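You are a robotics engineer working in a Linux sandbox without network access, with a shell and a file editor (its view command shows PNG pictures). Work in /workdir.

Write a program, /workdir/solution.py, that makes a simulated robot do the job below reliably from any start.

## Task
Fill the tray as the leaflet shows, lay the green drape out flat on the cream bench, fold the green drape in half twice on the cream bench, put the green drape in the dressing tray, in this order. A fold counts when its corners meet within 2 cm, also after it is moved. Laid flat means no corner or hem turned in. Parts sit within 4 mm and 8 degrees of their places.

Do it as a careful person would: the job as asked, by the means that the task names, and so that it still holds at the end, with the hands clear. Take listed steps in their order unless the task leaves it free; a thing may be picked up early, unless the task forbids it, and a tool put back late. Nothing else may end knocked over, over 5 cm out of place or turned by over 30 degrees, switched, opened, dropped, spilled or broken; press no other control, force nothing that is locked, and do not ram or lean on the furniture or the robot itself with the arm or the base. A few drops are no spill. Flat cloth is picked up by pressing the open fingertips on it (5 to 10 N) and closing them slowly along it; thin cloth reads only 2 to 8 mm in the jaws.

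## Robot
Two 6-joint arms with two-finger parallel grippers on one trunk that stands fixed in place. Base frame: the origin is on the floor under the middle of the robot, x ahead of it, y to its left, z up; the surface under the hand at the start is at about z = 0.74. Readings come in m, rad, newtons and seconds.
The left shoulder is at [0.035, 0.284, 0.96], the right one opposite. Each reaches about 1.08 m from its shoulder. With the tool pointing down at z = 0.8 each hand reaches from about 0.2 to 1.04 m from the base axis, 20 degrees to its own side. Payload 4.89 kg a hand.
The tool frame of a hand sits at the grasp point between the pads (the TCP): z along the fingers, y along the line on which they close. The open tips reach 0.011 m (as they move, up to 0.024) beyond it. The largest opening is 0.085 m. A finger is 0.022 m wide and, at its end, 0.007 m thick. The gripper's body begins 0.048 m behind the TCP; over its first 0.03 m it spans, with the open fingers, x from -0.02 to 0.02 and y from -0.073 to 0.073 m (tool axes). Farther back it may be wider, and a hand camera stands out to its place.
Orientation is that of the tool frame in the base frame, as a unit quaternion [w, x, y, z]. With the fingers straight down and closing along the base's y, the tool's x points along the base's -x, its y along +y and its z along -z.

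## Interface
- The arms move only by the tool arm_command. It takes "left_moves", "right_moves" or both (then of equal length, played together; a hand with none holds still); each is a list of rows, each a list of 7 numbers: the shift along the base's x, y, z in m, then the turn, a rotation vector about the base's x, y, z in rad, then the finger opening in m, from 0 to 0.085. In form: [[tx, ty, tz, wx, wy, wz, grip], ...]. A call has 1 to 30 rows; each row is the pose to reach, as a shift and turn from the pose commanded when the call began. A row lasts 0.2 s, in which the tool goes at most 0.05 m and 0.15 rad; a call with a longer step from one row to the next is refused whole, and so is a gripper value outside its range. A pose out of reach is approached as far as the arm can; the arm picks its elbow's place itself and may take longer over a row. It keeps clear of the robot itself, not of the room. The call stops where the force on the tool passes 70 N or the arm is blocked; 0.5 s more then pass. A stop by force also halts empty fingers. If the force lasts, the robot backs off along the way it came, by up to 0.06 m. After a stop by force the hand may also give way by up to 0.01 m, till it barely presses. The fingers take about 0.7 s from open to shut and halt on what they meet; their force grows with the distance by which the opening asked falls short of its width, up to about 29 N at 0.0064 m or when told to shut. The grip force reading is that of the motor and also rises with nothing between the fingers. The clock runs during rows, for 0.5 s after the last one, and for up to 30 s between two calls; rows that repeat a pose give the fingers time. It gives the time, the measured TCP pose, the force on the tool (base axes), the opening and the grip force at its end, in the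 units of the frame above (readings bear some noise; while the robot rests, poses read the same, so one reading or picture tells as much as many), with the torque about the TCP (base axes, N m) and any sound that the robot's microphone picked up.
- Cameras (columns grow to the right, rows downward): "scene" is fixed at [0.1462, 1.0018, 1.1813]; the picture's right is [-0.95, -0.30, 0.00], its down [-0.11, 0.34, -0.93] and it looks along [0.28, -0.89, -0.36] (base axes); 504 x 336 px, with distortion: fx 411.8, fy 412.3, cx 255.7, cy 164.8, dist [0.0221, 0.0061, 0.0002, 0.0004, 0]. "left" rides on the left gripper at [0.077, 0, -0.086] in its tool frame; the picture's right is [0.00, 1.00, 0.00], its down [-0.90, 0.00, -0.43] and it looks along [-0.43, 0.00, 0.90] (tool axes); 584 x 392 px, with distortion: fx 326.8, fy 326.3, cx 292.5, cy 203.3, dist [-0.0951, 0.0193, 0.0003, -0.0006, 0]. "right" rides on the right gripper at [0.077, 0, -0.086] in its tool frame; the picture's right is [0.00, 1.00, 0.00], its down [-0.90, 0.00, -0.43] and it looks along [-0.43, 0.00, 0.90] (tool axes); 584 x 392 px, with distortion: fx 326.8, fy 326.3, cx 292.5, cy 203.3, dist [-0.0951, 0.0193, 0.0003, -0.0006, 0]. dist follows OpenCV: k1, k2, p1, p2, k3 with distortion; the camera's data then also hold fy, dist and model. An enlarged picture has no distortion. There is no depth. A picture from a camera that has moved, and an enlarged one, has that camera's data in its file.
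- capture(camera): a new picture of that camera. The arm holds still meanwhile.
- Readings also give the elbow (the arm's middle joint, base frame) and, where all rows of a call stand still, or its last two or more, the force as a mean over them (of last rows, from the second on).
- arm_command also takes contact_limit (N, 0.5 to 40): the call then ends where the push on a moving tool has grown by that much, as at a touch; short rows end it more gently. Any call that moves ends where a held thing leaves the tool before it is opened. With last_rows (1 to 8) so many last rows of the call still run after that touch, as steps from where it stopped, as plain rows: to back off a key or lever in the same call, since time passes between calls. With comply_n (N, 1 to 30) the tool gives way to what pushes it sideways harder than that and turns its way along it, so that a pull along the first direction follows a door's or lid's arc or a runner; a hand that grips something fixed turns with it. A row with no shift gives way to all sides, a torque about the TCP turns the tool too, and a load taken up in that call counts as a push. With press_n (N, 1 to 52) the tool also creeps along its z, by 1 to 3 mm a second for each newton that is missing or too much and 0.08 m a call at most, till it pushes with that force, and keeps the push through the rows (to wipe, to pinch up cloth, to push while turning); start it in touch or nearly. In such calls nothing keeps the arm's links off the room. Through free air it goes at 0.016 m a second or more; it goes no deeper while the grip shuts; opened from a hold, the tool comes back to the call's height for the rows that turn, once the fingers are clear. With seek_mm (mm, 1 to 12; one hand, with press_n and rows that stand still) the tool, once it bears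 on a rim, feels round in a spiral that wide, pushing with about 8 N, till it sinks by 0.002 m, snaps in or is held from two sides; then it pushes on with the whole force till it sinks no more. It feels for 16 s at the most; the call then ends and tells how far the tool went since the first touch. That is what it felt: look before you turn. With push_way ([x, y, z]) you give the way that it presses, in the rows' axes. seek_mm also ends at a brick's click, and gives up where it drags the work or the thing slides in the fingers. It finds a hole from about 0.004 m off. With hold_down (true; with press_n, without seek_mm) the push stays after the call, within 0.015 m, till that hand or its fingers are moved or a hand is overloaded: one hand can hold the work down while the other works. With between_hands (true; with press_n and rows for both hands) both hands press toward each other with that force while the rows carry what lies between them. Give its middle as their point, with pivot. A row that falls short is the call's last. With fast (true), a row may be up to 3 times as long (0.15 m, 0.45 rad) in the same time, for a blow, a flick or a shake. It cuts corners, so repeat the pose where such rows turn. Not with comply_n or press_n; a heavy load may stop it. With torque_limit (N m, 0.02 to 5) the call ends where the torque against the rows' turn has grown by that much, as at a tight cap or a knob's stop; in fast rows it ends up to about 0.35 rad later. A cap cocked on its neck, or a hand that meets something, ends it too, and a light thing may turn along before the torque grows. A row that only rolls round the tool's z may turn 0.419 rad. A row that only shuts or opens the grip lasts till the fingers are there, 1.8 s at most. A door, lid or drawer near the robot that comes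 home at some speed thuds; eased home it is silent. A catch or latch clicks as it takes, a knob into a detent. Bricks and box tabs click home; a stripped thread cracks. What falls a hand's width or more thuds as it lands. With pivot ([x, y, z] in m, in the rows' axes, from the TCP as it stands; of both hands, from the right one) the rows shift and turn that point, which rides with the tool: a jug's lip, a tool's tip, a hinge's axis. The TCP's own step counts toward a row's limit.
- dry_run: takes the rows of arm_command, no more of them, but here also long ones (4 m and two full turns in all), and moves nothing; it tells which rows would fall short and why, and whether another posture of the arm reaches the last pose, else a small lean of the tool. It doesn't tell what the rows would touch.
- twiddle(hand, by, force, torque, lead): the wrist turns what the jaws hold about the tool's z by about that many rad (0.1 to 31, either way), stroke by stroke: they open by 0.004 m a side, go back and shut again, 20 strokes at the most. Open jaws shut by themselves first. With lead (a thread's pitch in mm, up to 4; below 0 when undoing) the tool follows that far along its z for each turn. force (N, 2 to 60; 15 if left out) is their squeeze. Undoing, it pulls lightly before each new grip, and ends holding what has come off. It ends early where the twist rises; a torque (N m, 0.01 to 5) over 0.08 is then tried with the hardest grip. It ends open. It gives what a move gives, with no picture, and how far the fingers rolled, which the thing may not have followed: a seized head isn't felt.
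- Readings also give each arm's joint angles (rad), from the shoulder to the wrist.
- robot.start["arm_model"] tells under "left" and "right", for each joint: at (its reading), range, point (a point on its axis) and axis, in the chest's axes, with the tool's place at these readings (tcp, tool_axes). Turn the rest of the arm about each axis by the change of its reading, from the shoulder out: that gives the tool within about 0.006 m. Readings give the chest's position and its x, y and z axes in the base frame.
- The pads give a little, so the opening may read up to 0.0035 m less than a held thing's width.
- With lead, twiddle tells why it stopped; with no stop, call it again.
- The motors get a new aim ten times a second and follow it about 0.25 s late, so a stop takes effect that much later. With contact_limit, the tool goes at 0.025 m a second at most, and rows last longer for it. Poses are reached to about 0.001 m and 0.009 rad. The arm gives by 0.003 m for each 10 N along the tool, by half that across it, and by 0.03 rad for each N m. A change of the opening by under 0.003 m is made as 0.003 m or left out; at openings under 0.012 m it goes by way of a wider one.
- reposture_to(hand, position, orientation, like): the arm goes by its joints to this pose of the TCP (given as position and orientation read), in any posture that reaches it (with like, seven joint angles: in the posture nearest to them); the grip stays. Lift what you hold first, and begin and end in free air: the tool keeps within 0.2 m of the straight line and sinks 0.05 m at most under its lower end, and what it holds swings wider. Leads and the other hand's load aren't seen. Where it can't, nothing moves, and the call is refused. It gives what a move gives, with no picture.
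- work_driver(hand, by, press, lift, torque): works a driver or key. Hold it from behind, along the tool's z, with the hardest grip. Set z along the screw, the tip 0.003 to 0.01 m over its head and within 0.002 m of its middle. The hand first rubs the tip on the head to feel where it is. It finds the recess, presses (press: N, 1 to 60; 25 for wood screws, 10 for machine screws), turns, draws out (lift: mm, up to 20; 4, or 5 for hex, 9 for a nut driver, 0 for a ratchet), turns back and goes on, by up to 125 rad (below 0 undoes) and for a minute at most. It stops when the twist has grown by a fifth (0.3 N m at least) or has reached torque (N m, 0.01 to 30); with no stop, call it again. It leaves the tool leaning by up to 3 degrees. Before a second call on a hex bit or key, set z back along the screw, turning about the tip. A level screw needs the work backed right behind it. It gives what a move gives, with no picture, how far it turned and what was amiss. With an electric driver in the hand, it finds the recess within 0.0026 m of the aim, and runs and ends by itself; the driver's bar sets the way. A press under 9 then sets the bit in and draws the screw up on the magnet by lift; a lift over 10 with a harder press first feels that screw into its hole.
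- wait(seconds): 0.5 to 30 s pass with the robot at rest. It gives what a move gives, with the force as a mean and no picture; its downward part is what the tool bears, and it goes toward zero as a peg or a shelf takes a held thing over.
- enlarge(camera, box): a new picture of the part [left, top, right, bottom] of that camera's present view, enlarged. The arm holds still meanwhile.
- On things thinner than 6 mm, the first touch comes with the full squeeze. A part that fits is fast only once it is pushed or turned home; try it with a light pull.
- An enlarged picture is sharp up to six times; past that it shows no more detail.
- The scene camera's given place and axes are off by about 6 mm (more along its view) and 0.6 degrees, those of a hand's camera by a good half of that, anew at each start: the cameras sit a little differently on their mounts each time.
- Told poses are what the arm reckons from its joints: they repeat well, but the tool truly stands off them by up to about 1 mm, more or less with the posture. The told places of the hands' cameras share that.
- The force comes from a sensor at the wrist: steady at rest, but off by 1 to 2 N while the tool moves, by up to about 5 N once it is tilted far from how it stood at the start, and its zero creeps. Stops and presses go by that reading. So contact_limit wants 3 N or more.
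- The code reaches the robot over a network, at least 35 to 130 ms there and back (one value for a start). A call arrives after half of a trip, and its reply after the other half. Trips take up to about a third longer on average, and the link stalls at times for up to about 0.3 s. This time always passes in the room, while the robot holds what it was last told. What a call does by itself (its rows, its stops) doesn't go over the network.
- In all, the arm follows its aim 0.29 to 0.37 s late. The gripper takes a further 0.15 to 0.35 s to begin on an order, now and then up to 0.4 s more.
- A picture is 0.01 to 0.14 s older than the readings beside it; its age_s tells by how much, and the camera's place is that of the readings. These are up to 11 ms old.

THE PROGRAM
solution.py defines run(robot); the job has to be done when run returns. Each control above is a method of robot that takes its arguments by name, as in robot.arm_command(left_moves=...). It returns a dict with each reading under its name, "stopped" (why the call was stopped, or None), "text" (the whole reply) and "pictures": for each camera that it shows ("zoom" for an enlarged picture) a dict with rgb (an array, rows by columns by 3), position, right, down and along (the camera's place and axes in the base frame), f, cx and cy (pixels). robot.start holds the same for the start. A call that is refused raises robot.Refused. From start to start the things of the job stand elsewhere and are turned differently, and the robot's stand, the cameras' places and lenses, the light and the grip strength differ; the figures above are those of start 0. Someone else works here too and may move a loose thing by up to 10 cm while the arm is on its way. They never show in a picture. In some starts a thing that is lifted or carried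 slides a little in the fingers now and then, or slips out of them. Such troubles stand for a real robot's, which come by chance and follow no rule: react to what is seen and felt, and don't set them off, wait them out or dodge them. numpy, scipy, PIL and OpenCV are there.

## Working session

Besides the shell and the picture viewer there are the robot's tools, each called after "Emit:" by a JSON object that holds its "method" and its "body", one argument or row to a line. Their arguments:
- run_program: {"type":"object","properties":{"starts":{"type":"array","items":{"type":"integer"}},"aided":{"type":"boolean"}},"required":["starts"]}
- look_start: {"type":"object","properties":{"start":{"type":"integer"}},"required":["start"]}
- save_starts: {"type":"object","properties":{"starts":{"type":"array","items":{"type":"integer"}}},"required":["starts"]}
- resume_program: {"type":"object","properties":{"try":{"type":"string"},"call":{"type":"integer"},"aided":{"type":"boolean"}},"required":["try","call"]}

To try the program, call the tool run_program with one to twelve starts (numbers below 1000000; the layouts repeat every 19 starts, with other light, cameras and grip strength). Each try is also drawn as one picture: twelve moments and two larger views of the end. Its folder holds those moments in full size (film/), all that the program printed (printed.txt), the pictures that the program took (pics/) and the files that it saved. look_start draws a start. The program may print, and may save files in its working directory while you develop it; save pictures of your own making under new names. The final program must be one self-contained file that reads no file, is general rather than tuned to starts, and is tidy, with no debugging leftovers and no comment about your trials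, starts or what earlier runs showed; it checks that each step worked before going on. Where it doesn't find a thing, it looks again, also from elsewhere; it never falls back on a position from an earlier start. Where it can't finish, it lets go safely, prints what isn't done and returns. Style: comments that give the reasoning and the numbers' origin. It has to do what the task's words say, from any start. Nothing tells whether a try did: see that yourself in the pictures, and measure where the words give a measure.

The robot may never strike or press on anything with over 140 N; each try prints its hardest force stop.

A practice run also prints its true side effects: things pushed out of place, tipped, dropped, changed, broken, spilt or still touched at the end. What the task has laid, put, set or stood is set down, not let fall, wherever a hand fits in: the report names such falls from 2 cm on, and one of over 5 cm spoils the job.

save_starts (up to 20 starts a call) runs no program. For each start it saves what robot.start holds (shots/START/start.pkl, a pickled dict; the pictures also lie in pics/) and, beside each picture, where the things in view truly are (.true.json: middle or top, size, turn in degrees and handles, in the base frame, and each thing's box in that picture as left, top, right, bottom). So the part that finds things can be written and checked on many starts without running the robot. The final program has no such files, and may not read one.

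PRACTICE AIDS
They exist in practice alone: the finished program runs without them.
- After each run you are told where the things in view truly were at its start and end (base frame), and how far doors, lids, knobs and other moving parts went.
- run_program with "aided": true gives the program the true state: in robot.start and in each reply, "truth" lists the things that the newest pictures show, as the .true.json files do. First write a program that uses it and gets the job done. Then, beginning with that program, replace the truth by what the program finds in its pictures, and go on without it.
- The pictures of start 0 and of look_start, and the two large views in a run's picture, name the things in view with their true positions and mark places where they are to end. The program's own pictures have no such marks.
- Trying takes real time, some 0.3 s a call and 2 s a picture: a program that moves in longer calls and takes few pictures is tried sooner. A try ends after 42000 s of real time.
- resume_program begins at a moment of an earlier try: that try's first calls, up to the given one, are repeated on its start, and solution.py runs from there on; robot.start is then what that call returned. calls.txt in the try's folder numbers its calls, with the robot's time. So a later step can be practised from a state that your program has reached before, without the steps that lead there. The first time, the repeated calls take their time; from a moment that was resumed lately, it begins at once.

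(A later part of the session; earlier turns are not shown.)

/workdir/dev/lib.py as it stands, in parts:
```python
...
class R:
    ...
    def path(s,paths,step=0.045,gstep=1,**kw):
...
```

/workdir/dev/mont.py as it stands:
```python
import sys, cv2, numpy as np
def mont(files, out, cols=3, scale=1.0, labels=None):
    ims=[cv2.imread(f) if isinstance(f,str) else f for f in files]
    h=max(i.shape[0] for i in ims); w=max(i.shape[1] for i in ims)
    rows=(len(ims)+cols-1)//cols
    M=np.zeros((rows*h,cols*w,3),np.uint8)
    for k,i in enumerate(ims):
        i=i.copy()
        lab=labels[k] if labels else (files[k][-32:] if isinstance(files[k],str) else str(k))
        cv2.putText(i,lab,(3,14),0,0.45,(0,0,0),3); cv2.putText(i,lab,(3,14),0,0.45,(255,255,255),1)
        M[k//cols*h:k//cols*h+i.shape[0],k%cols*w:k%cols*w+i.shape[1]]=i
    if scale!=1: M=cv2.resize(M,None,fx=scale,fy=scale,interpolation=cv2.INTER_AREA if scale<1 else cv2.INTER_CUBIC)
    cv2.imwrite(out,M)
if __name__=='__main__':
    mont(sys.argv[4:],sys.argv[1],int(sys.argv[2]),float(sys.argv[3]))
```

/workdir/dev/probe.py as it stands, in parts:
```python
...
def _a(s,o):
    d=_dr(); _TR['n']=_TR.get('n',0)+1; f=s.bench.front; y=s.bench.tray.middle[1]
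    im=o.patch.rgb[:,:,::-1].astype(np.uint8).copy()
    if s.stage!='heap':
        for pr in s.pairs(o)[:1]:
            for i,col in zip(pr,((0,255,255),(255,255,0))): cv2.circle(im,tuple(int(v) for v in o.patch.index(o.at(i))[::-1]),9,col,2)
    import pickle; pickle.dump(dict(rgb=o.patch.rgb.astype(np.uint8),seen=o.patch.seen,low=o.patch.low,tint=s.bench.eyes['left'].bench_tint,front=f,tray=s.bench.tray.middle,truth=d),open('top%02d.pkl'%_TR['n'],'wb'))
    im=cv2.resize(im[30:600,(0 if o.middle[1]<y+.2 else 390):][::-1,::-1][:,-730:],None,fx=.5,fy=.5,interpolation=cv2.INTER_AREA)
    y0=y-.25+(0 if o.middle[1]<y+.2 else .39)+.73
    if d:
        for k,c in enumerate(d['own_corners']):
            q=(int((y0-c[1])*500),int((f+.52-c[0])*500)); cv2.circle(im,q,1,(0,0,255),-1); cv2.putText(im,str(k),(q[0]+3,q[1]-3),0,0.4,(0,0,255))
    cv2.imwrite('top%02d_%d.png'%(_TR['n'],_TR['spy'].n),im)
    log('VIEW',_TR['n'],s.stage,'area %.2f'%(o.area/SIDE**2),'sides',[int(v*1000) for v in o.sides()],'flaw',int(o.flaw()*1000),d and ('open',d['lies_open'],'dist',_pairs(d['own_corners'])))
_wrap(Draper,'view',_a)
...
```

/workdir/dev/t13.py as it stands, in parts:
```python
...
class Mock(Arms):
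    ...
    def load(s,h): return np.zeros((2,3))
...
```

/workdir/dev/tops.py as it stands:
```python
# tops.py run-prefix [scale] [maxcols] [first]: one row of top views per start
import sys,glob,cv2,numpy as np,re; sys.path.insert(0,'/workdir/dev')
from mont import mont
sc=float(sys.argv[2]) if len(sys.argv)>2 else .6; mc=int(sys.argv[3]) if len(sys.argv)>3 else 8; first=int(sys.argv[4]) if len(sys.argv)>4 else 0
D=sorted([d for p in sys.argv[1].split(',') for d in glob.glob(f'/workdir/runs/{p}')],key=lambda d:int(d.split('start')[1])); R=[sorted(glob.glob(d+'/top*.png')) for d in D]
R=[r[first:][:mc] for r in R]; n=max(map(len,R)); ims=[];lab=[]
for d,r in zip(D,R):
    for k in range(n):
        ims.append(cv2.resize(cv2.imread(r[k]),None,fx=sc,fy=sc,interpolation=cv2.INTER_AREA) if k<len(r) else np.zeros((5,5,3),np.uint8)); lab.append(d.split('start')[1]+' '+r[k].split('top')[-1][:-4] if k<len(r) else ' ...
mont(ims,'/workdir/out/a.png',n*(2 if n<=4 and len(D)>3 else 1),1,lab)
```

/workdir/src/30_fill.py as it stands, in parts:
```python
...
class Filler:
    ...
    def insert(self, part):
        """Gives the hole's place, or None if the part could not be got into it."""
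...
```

Emit:
{"method": "run_program", "body": {
  "starts": [57,59,60,63,64,47,48,49,50,53],
  "aided": true
}}

```text
start 57: the program ran to its end; ended at 521 s after 267 calls; force stops 0; side effects: none; picture: runs/030_start57/film.png
truly, at the start (base frame, m): steel gallipot middle [0.43, -0.166, 0.76], turned 42.0 degrees; steel gallipot middle [0.464, -0.307, 0.76], turned -86.0 degrees; small iodine vial middle [0.644, -0.008, 0.779], turned -84.0 degrees; small spirit vial middle [0.484, -0.41, 0.779], turned 13.0 degrees; capped suture tube middle [0.469, -0.565, 0.778], turned -139.0 degrees; green drape middle [0.643, 0.197, 0.761], its own corners [[0.613, 0.203, 0.741], [0.556, 0.103, 0.741], [0.687, 0.202, 0.741], [0.689, 0.344, 0.741]], 22% lying open; cream bench top [0.773, -0.079, 0.74], turned -90.0 degrees; dressing tray top [0.673, -0.264, 0.744], turned -90.0 degrees; dressing tray middle [0.673, -0.324, 0.751], turned -90.0 degrees; leaflet middle [0.931, -0.386, 0.873], turned -88.0 degrees
truly, at the end (base frame, m): steel gallipot middle [0.584, -0.436, 0.764], turned 42.0 degrees; steel gallipot middle [0.664, -0.435, 0.764], turned -85.0 degrees; small iodine vial middle [0.755, -0.429, 0.783], turned -84.0 degrees; small spirit vial middle [0.754, -0.489, 0.783], turned 12.0 degrees; capped suture tube middle [0.624, -0.496, 0.782], turned -139.0 degrees; green drape middle [0.656, -0.269, 0.748], its own corners [[0.568, -0.371, 0.752], [0.559, -0.363, 0.748], [0.563, -0.36, 0.747], [0.567, -0.359, 0.745]], 27% lying open; cream bench top [0.773, -0.079, 0.74], turned -90.0 degrees; dressing tray top [0.673, -0.264, 0.744], turned -90.0 degrees; dressing tray middle [0.673, -0.324, 0.751], turned -90.0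 degrees

start 59: the program ran to its end; ended at 421 s after 242 calls; force stops 0; side effects: none; picture: runs/030_start59/film.png
truly, at the start (base frame, m): steel gallipot middle [0.68, 0.095, 0.76], turned 127.0 degrees; steel gallipot middle [0.565, -0.074, 0.76], turned 168.0 degrees; small iodine vial middle [0.527, -0.28, 0.779], turned 64.0 degrees; small spirit vial middle [0.542, -0.404, 0.779], turned -23.0 degrees; capped suture tube middle [0.663, -0.488, 0.778], turned 147.0 degrees; green drape middle [0.737, 0.256, 0.76], its own corners [[0.711, 0.276, 0.741], [0.632, 0.181, 0.741], [0.799, 0.254, 0.743], [0.828, 0.37, 0.741]], 24% lying open; cream bench top [0.873, 0.021, 0.74], turned -90.0 degrees; dressing tray top [0.773, -0.164, 0.744], turned -90.0 degrees; dressing tray middle [0.773, -0.224, 0.751], turned -90.0 degrees
truly, at the end (base frame, m): steel gallipot middle [0.765, -0.335, 0.764], turned 129.0 degrees; steel gallipot middle [0.686, -0.335, 0.764], turned 168.0 degrees; small iodine vial middle [0.855, -0.328, 0.783], turned 63.0 degrees; small spirit vial middle [0.855, -0.388, 0.783], turned -24.0 degrees; capped suture tube middle [0.725, -0.395, 0.782], turned 84.0 degrees; green drape middle [0.756, 0.228, 0.743], its own corners [[0.952, 0.05, 0.765], [0.943, 0.411, 0.763], [0.564, 0.388, 0.741], [0.576, 0.026, 0.743]], 88% lying open; cream bench top [0.873, 0.021, 0.74], turned -90.0 degrees; dressing tray top [0.773, -0.164, 0.744], turned -90.0 degrees; leaflet middle [1.089, -0.244, 0.873], turned -87.0 degrees; dressing tray middle [0.773, -0.224, 0.751], turned -90.0 degrees
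CRASH GiveUp()

start 60: the program ran to its end; ended at 521 s after 272 calls; force stops 0; side effects: none; picture: runs/030_start60/film.png
truly, at the start (base frame, m): steel gallipot middle [0.468, -0.236, 0.76], turned 76.0 degrees; steel gallipot middle [0.518, 0.091, 0.76], turned -18.0 degrees; small iodine vial middle [0.459, -0.097, 0.779], turned -156.0 degrees; small spirit vial middle [0.445, -0.309, 0.779], turned -91.0 degrees; capped suture tube middle [0.445, -0.388, 0.778], turned 128.0 degrees; green drape middle [0.756, 0.19, 0.758], its own corners [[0.719, 0.195, 0.741], [0.669, 0.096, 0.741], [0.821, 0.205, 0.744], [0.828, 0.334, 0.749]], 24% lying open; cream bench top [0.773, -0.029, 0.74], turned -90.0 degrees; dressing tray top [0.673, -0.214, 0.744], turned -90.0 degrees; dressing tray middle [0.673, -0.274, 0.751], turned -90.0 degrees; leaflet middle [0.97, -0.286, 0.873], turned -92.0 degrees
truly, at the end (base frame, m): steel gallipot middle [0.585, -0.387, 0.764], turned 47.0 degrees; steel gallipot middle [0.664, -0.386, 0.764], turned -18.0 degrees; small iodine vial middle [0.756, -0.38, 0.783], turned -156.0 degrees; small spirit vial middle [0.755, -0.44, 0.783], turned -151.0 degrees; capped suture tube middle [0.626, -0.447, 0.782], turned 128.0 degrees; green drape middle [0.653, -0.214, 0.747], its own corners [[0.562, -0.31, 0.75], [0.558, -0.308, 0.748], [0.558, -0.307, 0.747], [0.564, -0.306, 0.745]], 25% lying open; cream bench top [0.773, -0.029, 0.74], turned -90.0 degrees; dressing tray top [0.673, -0.214, 0.744], turned -90.0 degrees; dressing tray middle [0.673, -0.274, 0.751], turned -90.0 degrees

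start 63: the program ran to its end; ended at 434 s after 238 calls; force stops 0; side effects: none; picture: runs/030_start63/film.png
truly, at the start (base frame, m): steel gallipot middle [0.425, 0.161, 0.76], turned -1.0 degrees; steel gallipot middle [0.411, -0.149, 0.76], turned 3.0 degrees; small iodine vial middle [0.563, -0.436, 0.779], turned -26.0 degrees; small spirit vial middle [0.545, 0.09, 0.779], turned 99.0 degrees; capped suture tube middle [0.42, -0.409, 0.778], turned 87.0 degrees; green drape middle [0.671, 0.283, 0.76], its own corners [[0.646, 0.302, 0.741], [0.572, 0.205, 0.741], [0.724, 0.28, 0.741], [0.749, 0.397, 0.741]], 23% lying open; cream bench top [0.723, 0.071, 0.74], turned -90.0 degrees; dressing tray top [0.623, -0.114, 0.744], turned -90.0 degrees; dressing tray middle [0.623, -0.174, 0.751], turned -90.0 degrees; leaflet middle [0.943, -0.166, 0.873], turned -96.0 degrees
truly, at the end (base frame, m): steel gallipot middle [0.535, -0.286, 0.764], turned 0.0 degrees; steel gallipot middle [0.614, -0.286, 0.764], turned 3.0 degrees; small iodine vial middle [0.705, -0.279, 0.783], turned -86.0 degrees; small spirit vial middle [0.705, -0.34, 0.783], turned 39.0 degrees; capped suture tube middle [0.576, -0.346, 0.782], turned 86.0 degrees; green drape middle [0.576, 0.237, 0.744], its own corners [[0.724, 0.305, 0.761], [0.772, 0.073, 0.746], [0.39, 0.068, 0.748], [0.364, 0.291, 0.742]], 70% lying open; cream bench top [0.723, 0.071, 0.74], turned -90.0 degrees; dressing tray top [0.623, -0.114, 0.744], turned -90.0 degrees; leaflet middle [0.943, -0.166, 0.873], turned -96.0 degrees; dressing tray middle [0.623, -0.174, 0.751], turned -90.0 degrees
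CRASH GiveUp()

start 64: the program ran to its end; ended at 449 s after 249 calls; force stops 0; side effects: none; picture: runs/030_start64/film.png
truly, at the start (base frame, m): steel gallipot middle [0.612, 0.103, 0.76], turned -48.0 degrees; steel gallipot middle [0.642, 0.018, 0.76], turned -84.0 degrees; small iodine vial middle [0.625, -0.15, 0.779], turned -102.0 degrees; small spirit vial middle [0.6, -0.312, 0.779], turned -147.0 degrees; capped suture tube middle [0.594, -0.23, 0.778], turned 150.0 degrees; green drape middle [0.828, 0.314, 0.758], its own corners [[0.8, 0.34, 0.741], [0.72, 0.244, 0.741], [0.877, 0.313, 0.741], [0.908, 0.449, 0.741]], 26% lying open; cream bench top [0.923, 0.071, 0.74], turned -90.0 degrees; dressing tray top [0.823, -0.114, 0.744], turned -90.0 degrees; dressing tray middle [0.823, -0.174, 0.751], turned -90.0 degrees
truly, at the end (base frame, m): steel gallipot middle [0.735, -0.288, 0.764], turned -49.0 degrees; steel gallipot middle [0.815, -0.287, 0.764], turned -54.0 degrees; small iodine vial middle [0.905, -0.279, 0.783], turned -133.0 degrees; small spirit vial middle [0.905, -0.34, 0.783], turned 153.0 degrees; capped suture tube middle [0.776, -0.347, 0.782], turned 150.0 degrees; green drape middle [0.807, -0.116, 0.747], its own corners [[0.706, -0.19, 0.748], [0.705, -0.211, 0.745], [0.712, -0.214, 0.745], [0.705, -0.193, 0.749]], 28% lying open; cream bench top [0.923, 0.071, 0.74], turned -90.0 degrees; dressing tray top [0.823, -0.114, 0.744], turned -90.0 degrees; dressing tray middle [0.823, -0.174, 0.751], turned -90.0 degrees

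start 47: the program ran to its end; ended at 537 s after 296 calls; force stops 0; side effects: none; picture: runs/030_start47/film.png
truly, at the start (base frame, m): steel gallipot middle [0.55, 0.109, 0.76], turned 178.0 degrees; steel gallipot middle [0.506, -0.066, 0.76], turned -47.0 degrees; small iodine vial middle [0.53, -0.286, 0.779], turned -87.0 degrees; small spirit vial middle [0.524, -0.367, 0.779], turned -137.0 degrees; capped suture tube middle [0.471, -0.181, 0.778], turned 142.0 degrees; green drape middle [0.792, 0.314, 0.759], its own corners [[0.761, 0.328, 0.741], [0.665, 0.262, 0.741], [0.854, 0.296, 0.742], [0.937, 0.405, 0.749]], 25% lying open; cream bench top [0.823, 0.071, 0.74], turned -90.0 degrees; dressing tray top [0.723, -0.114, 0.744], turned -90.0 degrees; dressing tray middle [0.723, -0.174, 0.751], turned -90.0 degrees
truly, at the end (base frame, m): steel gallipot middle [0.635, -0.286, 0.764], turned 178.0 degrees; steel gallipot middle [0.714, -0.286, 0.764], turned -47.0 degrees; small iodine vial middle [0.805, -0.278, 0.783], turned -117.0 degrees; small spirit vial middle [0.805, -0.339, 0.783], turned -137.0 degrees; capped suture tube middle [0.675, -0.346, 0.782], turned 142.0 degrees; green drape middle [0.71, -0.121, 0.748], its own corners [[0.625, -0.23, 0.746], [0.615, -0.216, 0.746], [0.612, -0.21, 0.745], [0.631, -0.216, 0.747]], 27% lying open; cream bench top [0.823, 0.071, 0.74], turned -90.0 degrees; dressing tray top [0.723, -0.114, 0.744], turned -90.0 degrees; dressing tray middle [0.723, -0.174, 0.751], turned -90.0 degrees

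start 48: the program ran to its end; ended at 482 s after 251 calls; force stops 0; side effects: none; picture: runs/030_start48/film.png
truly, at the start (base frame, m): steel gallipot middle [0.632, 0.044, 0.76], turned 167.0 degrees; steel gallipot middle [0.551, -0.04, 0.76], turned 41.0 degrees; small iodine vial middle [0.591, -0.208, 0.779], turned 27.0 degrees; small spirit vial middle [0.542, -0.281, 0.779], turned 98.0 degrees; capped suture tube middle [0.633, -0.485, 0.778], turned -138.0 degrees; green drape middle [0.728, 0.221, 0.759], its own corners [[0.693, 0.229, 0.741], [0.605, 0.156, 0.741], [0.788, 0.227, 0.741], [0.855, 0.33, 0.741]], 25% lying open; cream bench top [0.873, 0.021, 0.74], turned -90.0 degrees; dressing tray top [0.773, -0.164, 0.744], turned -90.0 degrees; dressing tray middle [0.773, -0.224, 0.751], turned -90.0 degrees
truly, at the end (base frame, m): steel gallipot middle [0.764, -0.336, 0.764], turned 137.0 degrees; steel gallipot middle [0.685, -0.336, 0.764], turned 45.0 degrees; small iodine vial middle [0.854, -0.33, 0.783], turned 27.0 degrees; small spirit vial middle [0.855, -0.39, 0.783], turned 98.0 degrees; capped suture tube middle [0.726, -0.397, 0.782], turned -171.0 degrees; green drape middle [0.733, 0.213, 0.741], its own corners [[0.549, 0.006, 0.741], [0.53, 0.399, 0.741], [0.921, 0.413, 0.742], [0.937, 0.031, 0.741]], 98% lying open; cream bench top [0.873, 0.021, 0.74], turned -90.0 degrees; dressing tray top [0.773, -0.164, 0.744], turned -90.0 degrees; leaflet middle [1.065, -0.227, 0.873], turned -86.0 degrees; dressing tray middle [0.773, -0.224, 0.751], turned -90.0 degrees
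CRASH GiveUp()

start 49: the program ran to its end; ended at 449 s after 244 calls; force stops 0; side effects: none; picture: runs/030_start49/film.png
truly, at the start (base frame, m): steel gallipot middle [0.431, -0.102, 0.76], turned 106.0 degrees; steel gallipot middle [0.43, -0.22, 0.76], turned -153.0 degrees; small iodine vial middle [0.491, -0.577, 0.779], turned 115.0 degrees; small spirit vial middle [0.488, 0.017, 0.779], turned 5.0 degrees; capped suture tube middle [0.44, -0.325, 0.778], turned 85.0 degrees; green drape middle [0.611, 0.233, 0.762], its own corners [[0.576, 0.243, 0.741], [0.535, 0.129, 0.741], [0.673, 0.241, 0.741], [0.669, 0.36, 0.746]], 25% lying open; cream bench top [0.723, -0.079, 0.74], turned -90.0 degrees; dressing tray top [0.623, -0.264, 0.744], turned -90.0 degrees; dressing tray middle [0.623, -0.324, 0.751], turned -90.0 degrees
truly, at the end (base frame, m): steel gallipot middle [0.534, -0.435, 0.764], turned 106.0 degrees; steel gallipot middle [0.614, -0.436, 0.764], turned -153.0 degrees; small iodine vial middle [0.705, -0.429, 0.783], turned 56.0 degrees; small spirit vial middle [0.705, -0.49, 0.783], turned 6.0 degrees; capped suture tube middle [0.576, -0.495, 0.782], turned 85.0 degrees; green drape middle [0.604, 0.108, 0.744], its own corners [[0.786, 0.287, 0.741], [0.795, -0.056, 0.754], [0.415, -0.092, 0.741], [0.447, 0.299, 0.741]], 82% lying open; cream bench top [0.723, -0.079, 0.74], turned -90.0 degrees; dressing tray top [0.623, -0.264, 0.744], turned -90.0 degrees; leaflet middle [0.919, -0.354, 0.873], turned -94.0 degrees; dressing tray middle [0.623, -0.324, 0.751], turned -90.0 degrees
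CRASH GiveUp()

start 50: the program ran to its end; ended at 509 s after 269 calls; force stops 0; side effects: none; picture: runs/030_start50/film.png
truly, at the start (base frame, m): steel gallipot middle [0.572, 0.138, 0.76], turned -59.0 degrees; steel gallipot middle [0.498, -0.043, 0.76], turned -148.0 degrees; small iodine vial middle [0.508, -0.358, 0.779], turned -26.0 degrees; small spirit vial middle [0.541, -0.259, 0.779], turned 47.0 degrees; capped suture tube middle [0.535, -0.203, 0.778], turned 141.0 degrees; green drape middle [0.768, 0.276, 0.759], its own corners [[0.731, 0.294, 0.741], [0.702, 0.167, 0.741], [0.809, 0.306, 0.741], [0.783, 0.422, 0.743]], 25% lying open; cream bench top [0.823, 0.021, 0.74], turned -90.0 degrees; dressing tray top [0.723, -0.164, 0.744], turned -90.0 degrees; dressing tray middle [0.723, -0.224, 0.751], turned -90.0 degrees
truly, at the end (base frame, m): steel gallipot middle [0.714, -0.337, 0.764], turned -59.0 degrees; steel gallipot middle [0.636, -0.337, 0.764], turned -148.0 degrees; small iodine vial middle [0.805, -0.33, 0.783], turned -26.0 degrees; small spirit vial middle [0.804, -0.39, 0.783], turned 80.0 degrees; capped suture tube middle [0.675, -0.396, 0.782], turned 141.0 degrees; green drape middle [0.699, -0.145, 0.756], its own corners [[0.599, -0.141, 0.747], [0.592, -0.135, 0.745], [0.606, -0.259, 0.745], [0.61, -0.224, 0.745]], 26% lying open; cream bench top [0.823, 0.021, 0.74], turned -90.0 degrees; dressing tray top [0.723, -0.164, 0.744], turned -90.0 degrees; dressing tray middle [0.723, -0.224, 0.751], turned -90.0 degrees

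start 53: the program ran to its end; ended at 560 s after 288 calls; force stops 0; side effects: none; picture: runs/030_start53/film.png
truly, at the start (base frame, m): steel gallipot middle [0.661, 0.134, 0.76], turned 99.0 degrees; steel gallipot middle [0.571, 0.036, 0.76], turned -15.0 degrees; small iodine vial middle [0.643, -0.364, 0.779], turned -12.0 degrees; small spirit vial middle [0.548, -0.232, 0.779], turned -40.0 degrees; capped suture tube middle [0.521, -0.031, 0.778], turned -88.0 degrees; green drape middle [0.714, 0.385, 0.759], its own corners [[0.682, 0.391, 0.741], [0.645, 0.272, 0.741], [0.753, 0.401, 0.741], [0.783, 0.532, 0.75]], 25% lying open; cream bench top [0.873, 0.121, 0.74], turned -90.0 degrees; dressing tray top [0.773, -0.064, 0.744], turned -90.0 degrees; dressing tray middle [0.773, -0.124, 0.751], turned -90.0 degrees
truly, at the end (base frame, m): steel gallipot middle [0.765, -0.236, 0.764], turned 39.0 degrees; steel gallipot middle [0.685, -0.236, 0.764], turned -15.0 degrees; small iodine vial middle [0.855, -0.23, 0.783], turned -73.0 degrees; small spirit vial middle [0.855, -0.289, 0.783], turned -40.0 degrees; capped suture tube middle [0.726, -0.296, 0.782], turned -88.0 degrees; green drape middle [0.745, -0.045, 0.754], its own corners [[0.655, -0.16, 0.745], [0.642, -0.063, 0.745], [0.648, -0.064, 0.746], [0.663, -0.123, 0.745]], 26% lying open; cream bench top [0.873, 0.121, 0.74], turned -90.0 degrees; dressing tray top [0.773, -0.064, 0.744], turned -90.0 degrees; dressing tray middle [0.773, -0.124, 0.751], turned -90.0 degrees
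```

```bash
cd /workdir; cp solution.py dev/sol_030.py; rm -f out/a.png; python3 dev/tops.py '030_start*' 0.5 8 2; for s in 47 48 49 50 53 57 59 60 63 64; do echo "== $s"; grep -E ">>|STOP|SHORT|not poss|dry" runs/030_start$s/log.txt | cut -c1-130; done
```

```text
== 47
[129 214s] >> Trying again: the pinch did not take the cloth
== 48
[166 302s]   not possible {'right': [0.65, 0.02, 0.76, -80.75, 0.0, -0.0], 'left': None}
[199 381s] >> Trying again: the pinch did not take the cloth
== 49
[130 225s] >> Trying again: the pinch did not take the cloth
[152 266s] >> Trying again: the pinch did not take the cloth
[171 298s] STOP stopped in row 13 (right hand): the held thing left the tool; the commanded pose is now the measured one 0.002 0.0
[171 298s] >> Trying again: the load slipped out of the fingers
== 50
== 53
[229 429s] >> Trying again: the pinch did not take the cloth
== 57
== 59
[108 175s] >> Trying again: the pinch did not take the cloth
[127 203s] >> Trying again: the pinch did not take the cloth
[154 256s]   not possible {'right': None, 'left': [0.9, 0.42, 0.76, -49.65, 7.77, -9.14]}
[154 256s]   not possible {'right': None, 'left': [0.89, 0.42, 0.77, -49.65, 15.54, -18.29]}
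[154 256s]   not possible {'right': None, 'left': [0.89, 0.42, 0.77, -49.65, 22.02, -25.91]}
[154 256s]   not possible {'right': None, 'left': [0.89, 0.38, 0.76, -70.77, 3.95, -11.33]}
[154 256s]   not possible {'right': None, 'left': [0.89, 0.38, 0.77, -70.77, 7.91, -22.66]}
[154 256s]   not possible {'right': None, 'left': [0.89, 0.38, 0.77, -70.77, 11.2, -32.1]}
[154 256s]   not possible {'right': None, 'left': [0.9, 0.47, 0.76, -72.32, 3.64, -11.43]}
[154 256s]   not possible {'right': None, 'left': [0.9, 0.47, 0.77, -72.32, 7.29, -22.87]}
[154 256s]   not possible {'right': None, 'left': [0.9, 0.48, 0.77, -72.32, 10.33, -32.39]}
[217 371s] >> Trying again: the pinch did not take the cloth
== 60
[78 131s] STOP stopped in row 3 (right hand): it sank and bears again, or is held from two sides; the commanded pose is now t 0.08
== 63
[134 218s] SHORT ["left hand out of reach, approached as far as the arm can: row 15 (row 15: the arm would meet the robot's body; 
[135 219s] >> Trying again: an arm cannot get there
[195 351s] >> Trying again: the pinch did not take the cloth
[238 434s] >> Trying again: the pinch did not take the cloth
== 64
```

View /workdir/out/a.png

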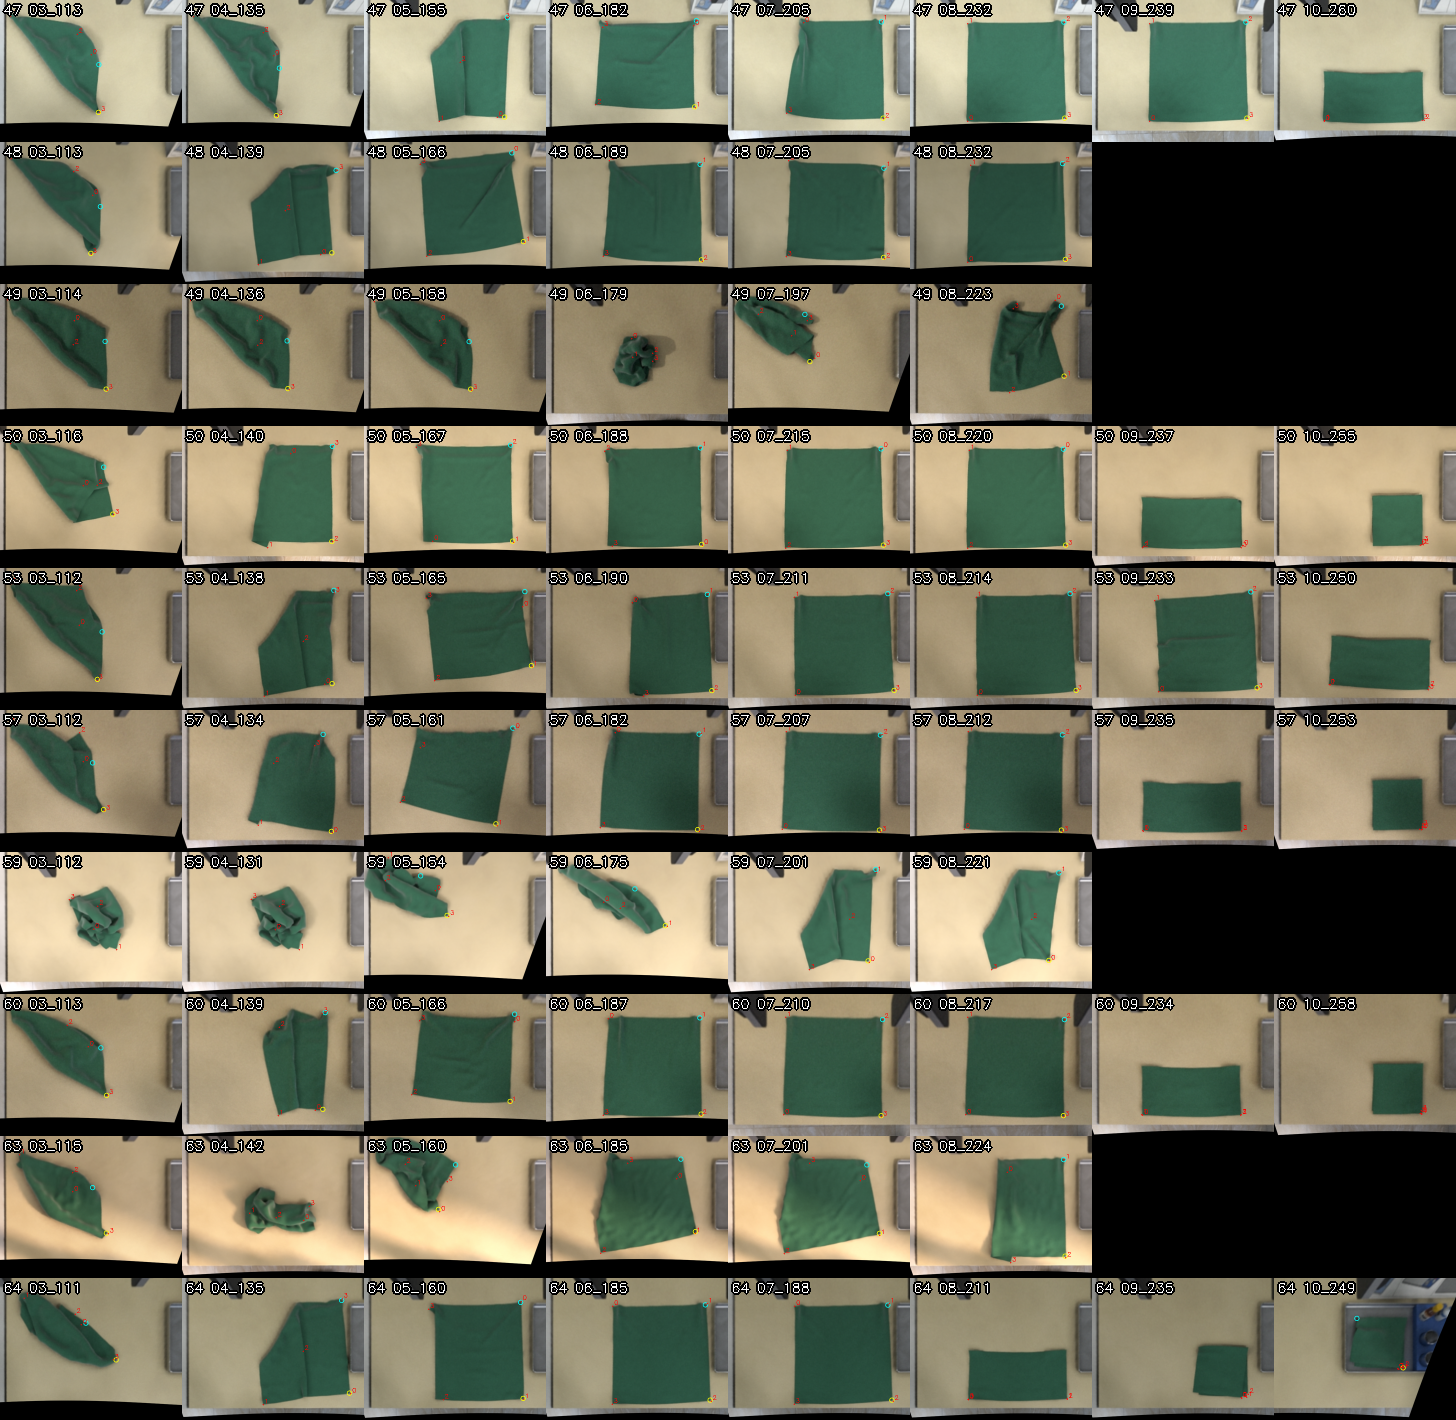

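```bash
cd /workdir; for s in 47 50 53 57 60 64; do echo "== $s"; grep -E "VIEW|pinch|hung" runs/030_start$s/log.txt | tail -11 | sed -e "s/('open', //; s/'dist', //" | cut -c1-175; done; echo; grep -h "VIEW" runs/030_start{48,47,50,57,60,64,53}/log.txt | grep -E "area (0\.9|1\.)" | sed -e "s/('open', //; s/'dist', //" | cut -d' ' -f6- | uniq
```

```text
== 47
[223 402s] hung [3.1, 2.3] span 298.0 [[0.438, 0.465, 0.823], [0.446, 0.426, 1.143], [0.435, 0.116, 1.142], [0.413, 0.096, 0.827]]
[232 420s] VIEW 8 open area 1.02 sides [389, 376, 397, 395] flaw 8 0.97, [385, 387, 389, 392, 543, 554])
[239 425s] VIEW 9 open area 1.02 sides [388, 376, 396, 396] flaw 10 0.97, [385, 387, 389, 392, 543, 554])
[250 453s] pinch {'left': (2.3, -89, [-0.0, -0.0]), 'right': (2.3, 90, [0.0, 0.0])}
[253 456s] hung [2.3, 2.3] span 353.6 [[0.428, 0.494, 0.79], [0.429, 0.488, 0.786], [0.437, 0.1, 0.786], [0.429, 0.107, 0.797]]
[260 471s] VIEW 10 open area 0.53 sides [196, 388, 198, 401] flaw 10 0.5, [3, 9, 389, 391, 398, 400])
[272 487s] pinch {'left': (3.9, 0, [-12.0, -0.0]), 'right': (3.1, 0, [12.0, -0.0])}
[275 492s] hung [3.6, 2.9] span 171.2 [[0.422, 0.109, 0.795], [0.421, 0.111, 0.784], [0.429, 0.112, 0.782], [0.433, 0.123, 0.799]]
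[282 506s] VIEW 11 open area 0.27 sides [196, 195, 202, 202] flaw 5 0.26, [4, 6, 10, 18, 19, 19])
[288 517s] pinch {'left': (5.7, -90, [-4.0, 0.0]), 'right': (3.6, 89, [-4.0, 0.0])}
[296 537s] VIEW 12 open area 0.30 sides [206, 210, 206, 219] flaw 13 0.27, [6, 15, 16, 17, 20, 23])
== 50
[206 375s] hung [2.4, 2.4] span 297.1 [[0.436, 0.068, 1.141], [0.443, 0.383, 1.147], [0.409, 0.415, 0.816], [0.392, 0.032, 0.816]]
[215 394s] VIEW 7 open area 1.02 sides [390, 374, 397, 397] flaw 8 0.98, [379, 390, 392, 395, 545, 554])
[220 398s] VIEW 8 open area 1.02 sides [390, 374, 397, 397] flaw 8 0.98, [379, 390, 392, 395, 545, 554])
[227 416s] pinch {'left': (2.4, -89, [0.0, -0.0]), 'right': (2.8, 90, [0.0, 0.0])}
[230 420s] hung [2.4, 2.8] span 353.5 [[0.435, 0.045, 0.787], [0.434, 0.433, 0.788], [0.43, 0.444, 0.786], [0.435, 0.048, 0.784]]
[237 435s] VIEW 9 open area 0.53 sides [196, 393, 199, 401] flaw 7 0.5, [7, 10, 391, 394, 397, 400])
[245 450s] pinch {'left': (4.0, 0, [-12.0, 0.0]), 'right': (3.6, 0, [12.0, -0.0])}
[248 456s] hung [4.0, 3.2] span 171.5 [[0.429, 0.06, 0.783], [0.42, 0.06, 0.789], [0.413, 0.056, 0.788], [0.437, 0.06, 0.787]]
[255 472s] VIEW 10 open area 0.27 sides [199, 198, 201, 198] flaw 3 0.26, [5, 7, 11, 11, 12, 17])
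[261 490s] pinch {'left': (6.0, -89, [-4.0, -0.0]), 'right': (2.4, 90, [-4.0, -0.0])}
[269 509s] VIEW 11 open area 0.27 sides [195, 204, 215, 190] flaw 26 0.26, [9, 35, 83, 90, 118, 124])
== 53
[227 425s] pinch {'left': (2.8, -88, [0.0, 0.0]), 'right': (0.0, 91, [1.0, 0.0])}
[229 429s] >> Trying again: the pinch did not take the cloth
[233 437s] VIEW 9 open area 0.99 sides [391, 387, 367, 391] flaw 8 0.95, [363, 386, 388, 394, 539, 544])
[240 458s] pinch {'left': (2.8, -87, [0.0, 0.0]), 'right': (2.8, 92, [0.0, 0.0])}
[243 462s] hung [2.8, 2.8] span 356.7 [[0.471, 0.524, 0.805], [0.481, 0.513, 0.803], [0.483, 0.128, 0.787], [0.478, 0.129, 0.785]]
[250 479s] VIEW 10 open area 0.52 sides [201, 390, 189, 399] flaw 9 0.49, [6, 13, 391, 395, 395, 399])
[264 503s] pinch {'left': (4.8, -2, [-12.0, 0.0]), 'right': (3.6, -2, [12.0, 1.0])}
[267 508s] hung [4.4, 3.2] span 167.2 [[0.458, 0.13, 0.79], [0.467, 0.126, 0.786], [0.472, 0.129, 0.784], [0.49, 0.119, 0.798]]
[274 523s] VIEW 11 open area 0.27 sides [202, 195, 199, 200] flaw 4 0.26, [6, 6, 10, 17, 19, 20])
[280 540s] pinch {'left': (4.0, -88, [-4.0, -0.0]), 'right': (3.6, 91, [-4.0, -0.0])}
[288 560s] VIEW 12 open area 0.29 sides [204, 206, 208, 208] flaw 22 0.26, [6, 37, 60, 63, 96, 97])
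== 57
[198 374s] hung [2.4, 2.4] span 298.6 [[0.354, 0.324, 0.819], [0.399, 0.289, 1.151], [0.392, -0.025, 1.14], [0.368, -0.062, 0.818]]
[207 393s] VIEW 7 open area 1.00 sides [387, 375, 390, 389] flaw 7 0.98, [385, 388, 389, 394, 549, 551])
[212 397s] VIEW 8 open area 1.00 sides [387, 375, 390, 389] flaw 7 0.98, [385, 388, 389, 394, 549, 551])
[225 423s] pinch {'left': (4.6, -91, [0.0, 0.0]), 'right': (3.5, 88, [0.0, 0.0])}
[228 428s] hung [2.4, 2.8] span 350.8 [[0.387, 0.341, 0.787], [0.389, 0.338, 0.786], [0.385, -0.049, 0.788], [0.384, -0.051, 0.787]]
[235 442s] VIEW 9 open area 0.51 sides [192, 385, 194, 391] flaw 8 0.51, [2, 4, 394, 394, 395, 396])
[243 463s] pinch {'left': (5.9, 0, [-12.0, 0.0]), 'right': (7.3, 0, [12.0, -0.0])}
[246 468s] hung [4.9, 4.9] span 166.8 [[0.363, -0.042, 0.79], [0.365, -0.036, 0.781], [0.372, -0.035, 0.783], [0.374, -0.039, 0.789]]
[253 483s] VIEW 10 open area 0.26 sides [197, 195, 199, 199] flaw 4 0.25, [4, 8, 12, 14, 15, 15])
[259 500s] pinch {'left': (6.3, -88, [-4.0, -0.0]), 'right': (8.4, 91, [-4.0, -0.0])}
[267 521s] VIEW 11 open area 0.29 sides [206, 200, 205, 217] flaw 11 0.27, [4, 5, 9, 12, 13, 13])
== 60
[199 379s] hung [2.4, 2.4] span 297.8 [[0.377, 0.356, 0.818], [0.396, 0.326, 1.141], [0.388, 0.022, 1.142], [0.364, -0.021, 0.82]]
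[210 401s] VIEW 7 open area 1.02 sides [392, 376, 392, 392] flaw 7 0.98, [389, 390, 390, 393, 552, 552])
[217 406s] VIEW 8 open area 1.02 sides [392, 376, 391, 392] flaw 7 0.98, [389, 390, 390, 393, 552, 552])
[224 424s] pinch {'left': (3.2, -91, [0.0, -0.0]), 'right': (3.2, 88, [0.0, 0.0])}
[227 428s] hung [2.4, 2.8] span 353.5 [[0.385, 0.394, 0.787], [0.386, 0.392, 0.787], [0.384, 0.001, 0.785], [0.382, 0.001, 0.787]]
[234 442s] VIEW 9 open area 0.51 sides [194, 387, 192, 393] flaw 8 0.5, [3, 6, 392, 394, 397, 399])
[248 465s] pinch {'left': (4.4, 1, [-12.0, -1.0]), 'right': (4.4, 0, [12.0, 1.0])}
[251 470s] hung [4.0, 4.0] span 167.6 [[0.369, 0.007, 0.791], [0.369, 0.01, 0.785], [0.38, 0.01, 0.783], [0.382, 0.011, 0.788]]
[258 485s] VIEW 10 open area 0.27 sides [199, 195, 201, 199] flaw 6 0.26, [3, 7, 7, 11, 11, 13])
[264 501s] pinch {'left': (6.8, -89, [-4.0, -0.0]), 'right': (6.8, 90, [-4.0, -0.0])}
[272 520s] VIEW 11 open area 0.29 sides [207, 206, 208, 208] flaw 8 0.25, [1, 4, 5, 6, 6, 6])
== 64
[178 312s] hung [2.4, 2.4] span 297.8 [[0.544, 0.406, 1.147], [0.537, 0.087, 1.142], [0.504, 0.053, 0.811], [0.527, 0.44, 0.815]]
[185 329s] VIEW 6 open area 1.00 sides [387, 371, 389, 390] flaw 7 0.97, [378, 389, 391, 396, 546, 552])
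[188 331s] VIEW 7 open area 1.00 sides [387, 371, 389, 389] flaw 8 0.97, [378, 389, 391, 396, 546, 552])
[201 357s] pinch {'left': (2.7, -88, [-0.0, -0.0]), 'right': (2.7, 91, [-0.0, -0.0])}
[204 362s] hung [2.7, 2.7] span 348.3 [[0.537, 0.458, 0.786], [0.533, 0.07, 0.786], [0.526, 0.067, 0.784], [0.528, 0.462, 0.784]]
[211 377s] VIEW 8 open area 0.51 sides [193, 384, 192, 392] flaw 8 0.5, [2, 3, 396, 396, 397, 397])
[225 396s] pinch {'left': (7.1, 0, [-12.0, -0.0]), 'right': (6.5, 0, [12.0, -1.0])}
[228 401s] hung [4.4, 5.1] span 164.9 [[0.516, 0.099, 0.784], [0.528, 0.076, 0.785], [0.533, 0.08, 0.787], [0.516, 0.096, 0.789]]
[235 416s] VIEW 9 open area 0.27 sides [202, 191, 195, 219] flaw 10 0.27, [2, 13, 19, 21, 30, 31])
[241 430s] pinch {'left': (4.4, -91, [-4.0, 0.0]), 'right': (8.2, 88, [-4.0, 0.0])}
[249 449s] VIEW 10 open area 0.28 sides [208, 196, 200, 220] flaw 21 0.28, [3, 7, 18, 21, 22, 24])

area 0.94 sides [370, 353, 380, 393] flaw 17 0.92, [366, 368, 374, 394, 521, 542])
area 0.96 sides [397, 355, 365, 391] flaw 24 0.94, [368, 382, 392, 396, 541, 546])
area 0.97 sides [381, 368, 381, 389] flaw 11 0.95, [366, 383, 385, 393, 533, 547])
area 1.00 sides [389, 370, 393, 393] flaw 13 0.98, [373, 388, 391, 395, 538, 555])
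area 0.94 sides [393, 331, 388, 399] flaw 19 0.9, [315, 367, 389, 391, 499, 531])
area 1.02 sides [389, 376, 397, 395] flaw 8 0.97, [385, 387, 389, 392, 543, 554])
area 1.02 sides [388, 376, 396, 396] flaw 10 0.97, [385, 387, 389, 392, 543, 554])
area 0.93 sides [385, 356, 383, 355] flaw 19 0.89, [324, 380, 380, 390, 498, 543])
area 0.97 sides [392, 361, 389, 372] flaw 16 0.93, [363, 381, 386, 391, 533, 542])
area 1.02 sides [390, 374, 397, 397] flaw 8 0.98, [379, 390, 392, 395, 545, 554])
area 0.98 sides [386, 359, 385, 397] flaw 17 0.97, [343, 383, 391, 396, 516, 552])
area 1.00 sides [387, 375, 390, 389] flaw 7 0.98, [385, 388, 389, 394, 549, 551])
area 1.00 sides [389, 360, 394, 396] flaw 8 0.96, [369, 386, 390, 393, 535, 552])
area 1.02 sides [392, 376, 392, 392] flaw 7 0.98, [389, 390, 390, 393, 552, 552])
area 1.02 sides [392, 376, 391, 392] flaw 7 0.98, [389, 390, 390, 393, 552, 552])
area 0.90 sides [382, 341, 379, 353] flaw 20 0.88, [323, 365, 371, 392, 501, 524])
area 1.00 sides [387, 371, 389, 390] flaw 7 0.97, [378, 389, 391, 396, 546, 552])
area 1.00 sides [387, 371, 389, 389] flaw 8 0.97, [378, 389, 391, 396, 546, 552])
area 1.02 sides [390, 377, 395, 395] flaw 7 0.98, [378, 388, 391, 395, 546, 551])
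area 1.02 sides [389, 377, 396, 395] flaw 7 0.98, [378, 388, 391, 395, 546, 551])
area 0.99 sides [391, 387, 367, 391] flaw 8 0.95, [363, 386, 388, 394, 539, 544])
```

```bash
cd /workdir; cat > dev/last.py <<'E'
# last.py glob n: crops round the drape of the last n top views per start
import sys,glob,cv2,numpy as np,pickle; sys.path.insert(0,'/workdir/dev')
from mont import mont
n=int(sys.argv[2]); half=int(sys.argv[3]) if len(sys.argv)>3 else 140; ims=[];lab=[]
for d in sorted([d for p in sys.argv[1].split(',') for d in glob.glob(f'/workdir/runs/{p}')],key=lambda d:int(d.split('start')[1])):
    for f in sorted(glob.glob(d+'/top*.pkl'))[-n:]:
        D=pickle.load(open(f,'rb')); im=D['rgb'][:,:,::-1].copy(); t=D['truth']
        if not t: continue
        im=np.clip(im*1.5,0,255).astype(np.uint8)
        for c in t['own_corners']: cv2.circle(im,tuple(int(v) for v in ((np.array(c[:2])-D['low'])*1000)[::-1]),2,(0,0,255),-1)
        i,j=((np.array(t['centre'][:2])-D['low'])*1000).astype(int)+200; im=np.pad(im,((200,200),(200,200),(0,0)))
        ims.append(im[i-half:i+half,j-half:j+half][::-1,::-1].copy()); lab.append(d.split('start')[1]+' '+f[-6:-4])
mont(ims,'/workdir/out/a.png',int(sys.argv[4]) if len(sys.argv)>4 else 6,.8,lab)
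E
rm -f out/a.png; python3 dev/last.py '030_start47,030_start5[037],030_start6[04]' 2 150
```

```text
(no output)
```

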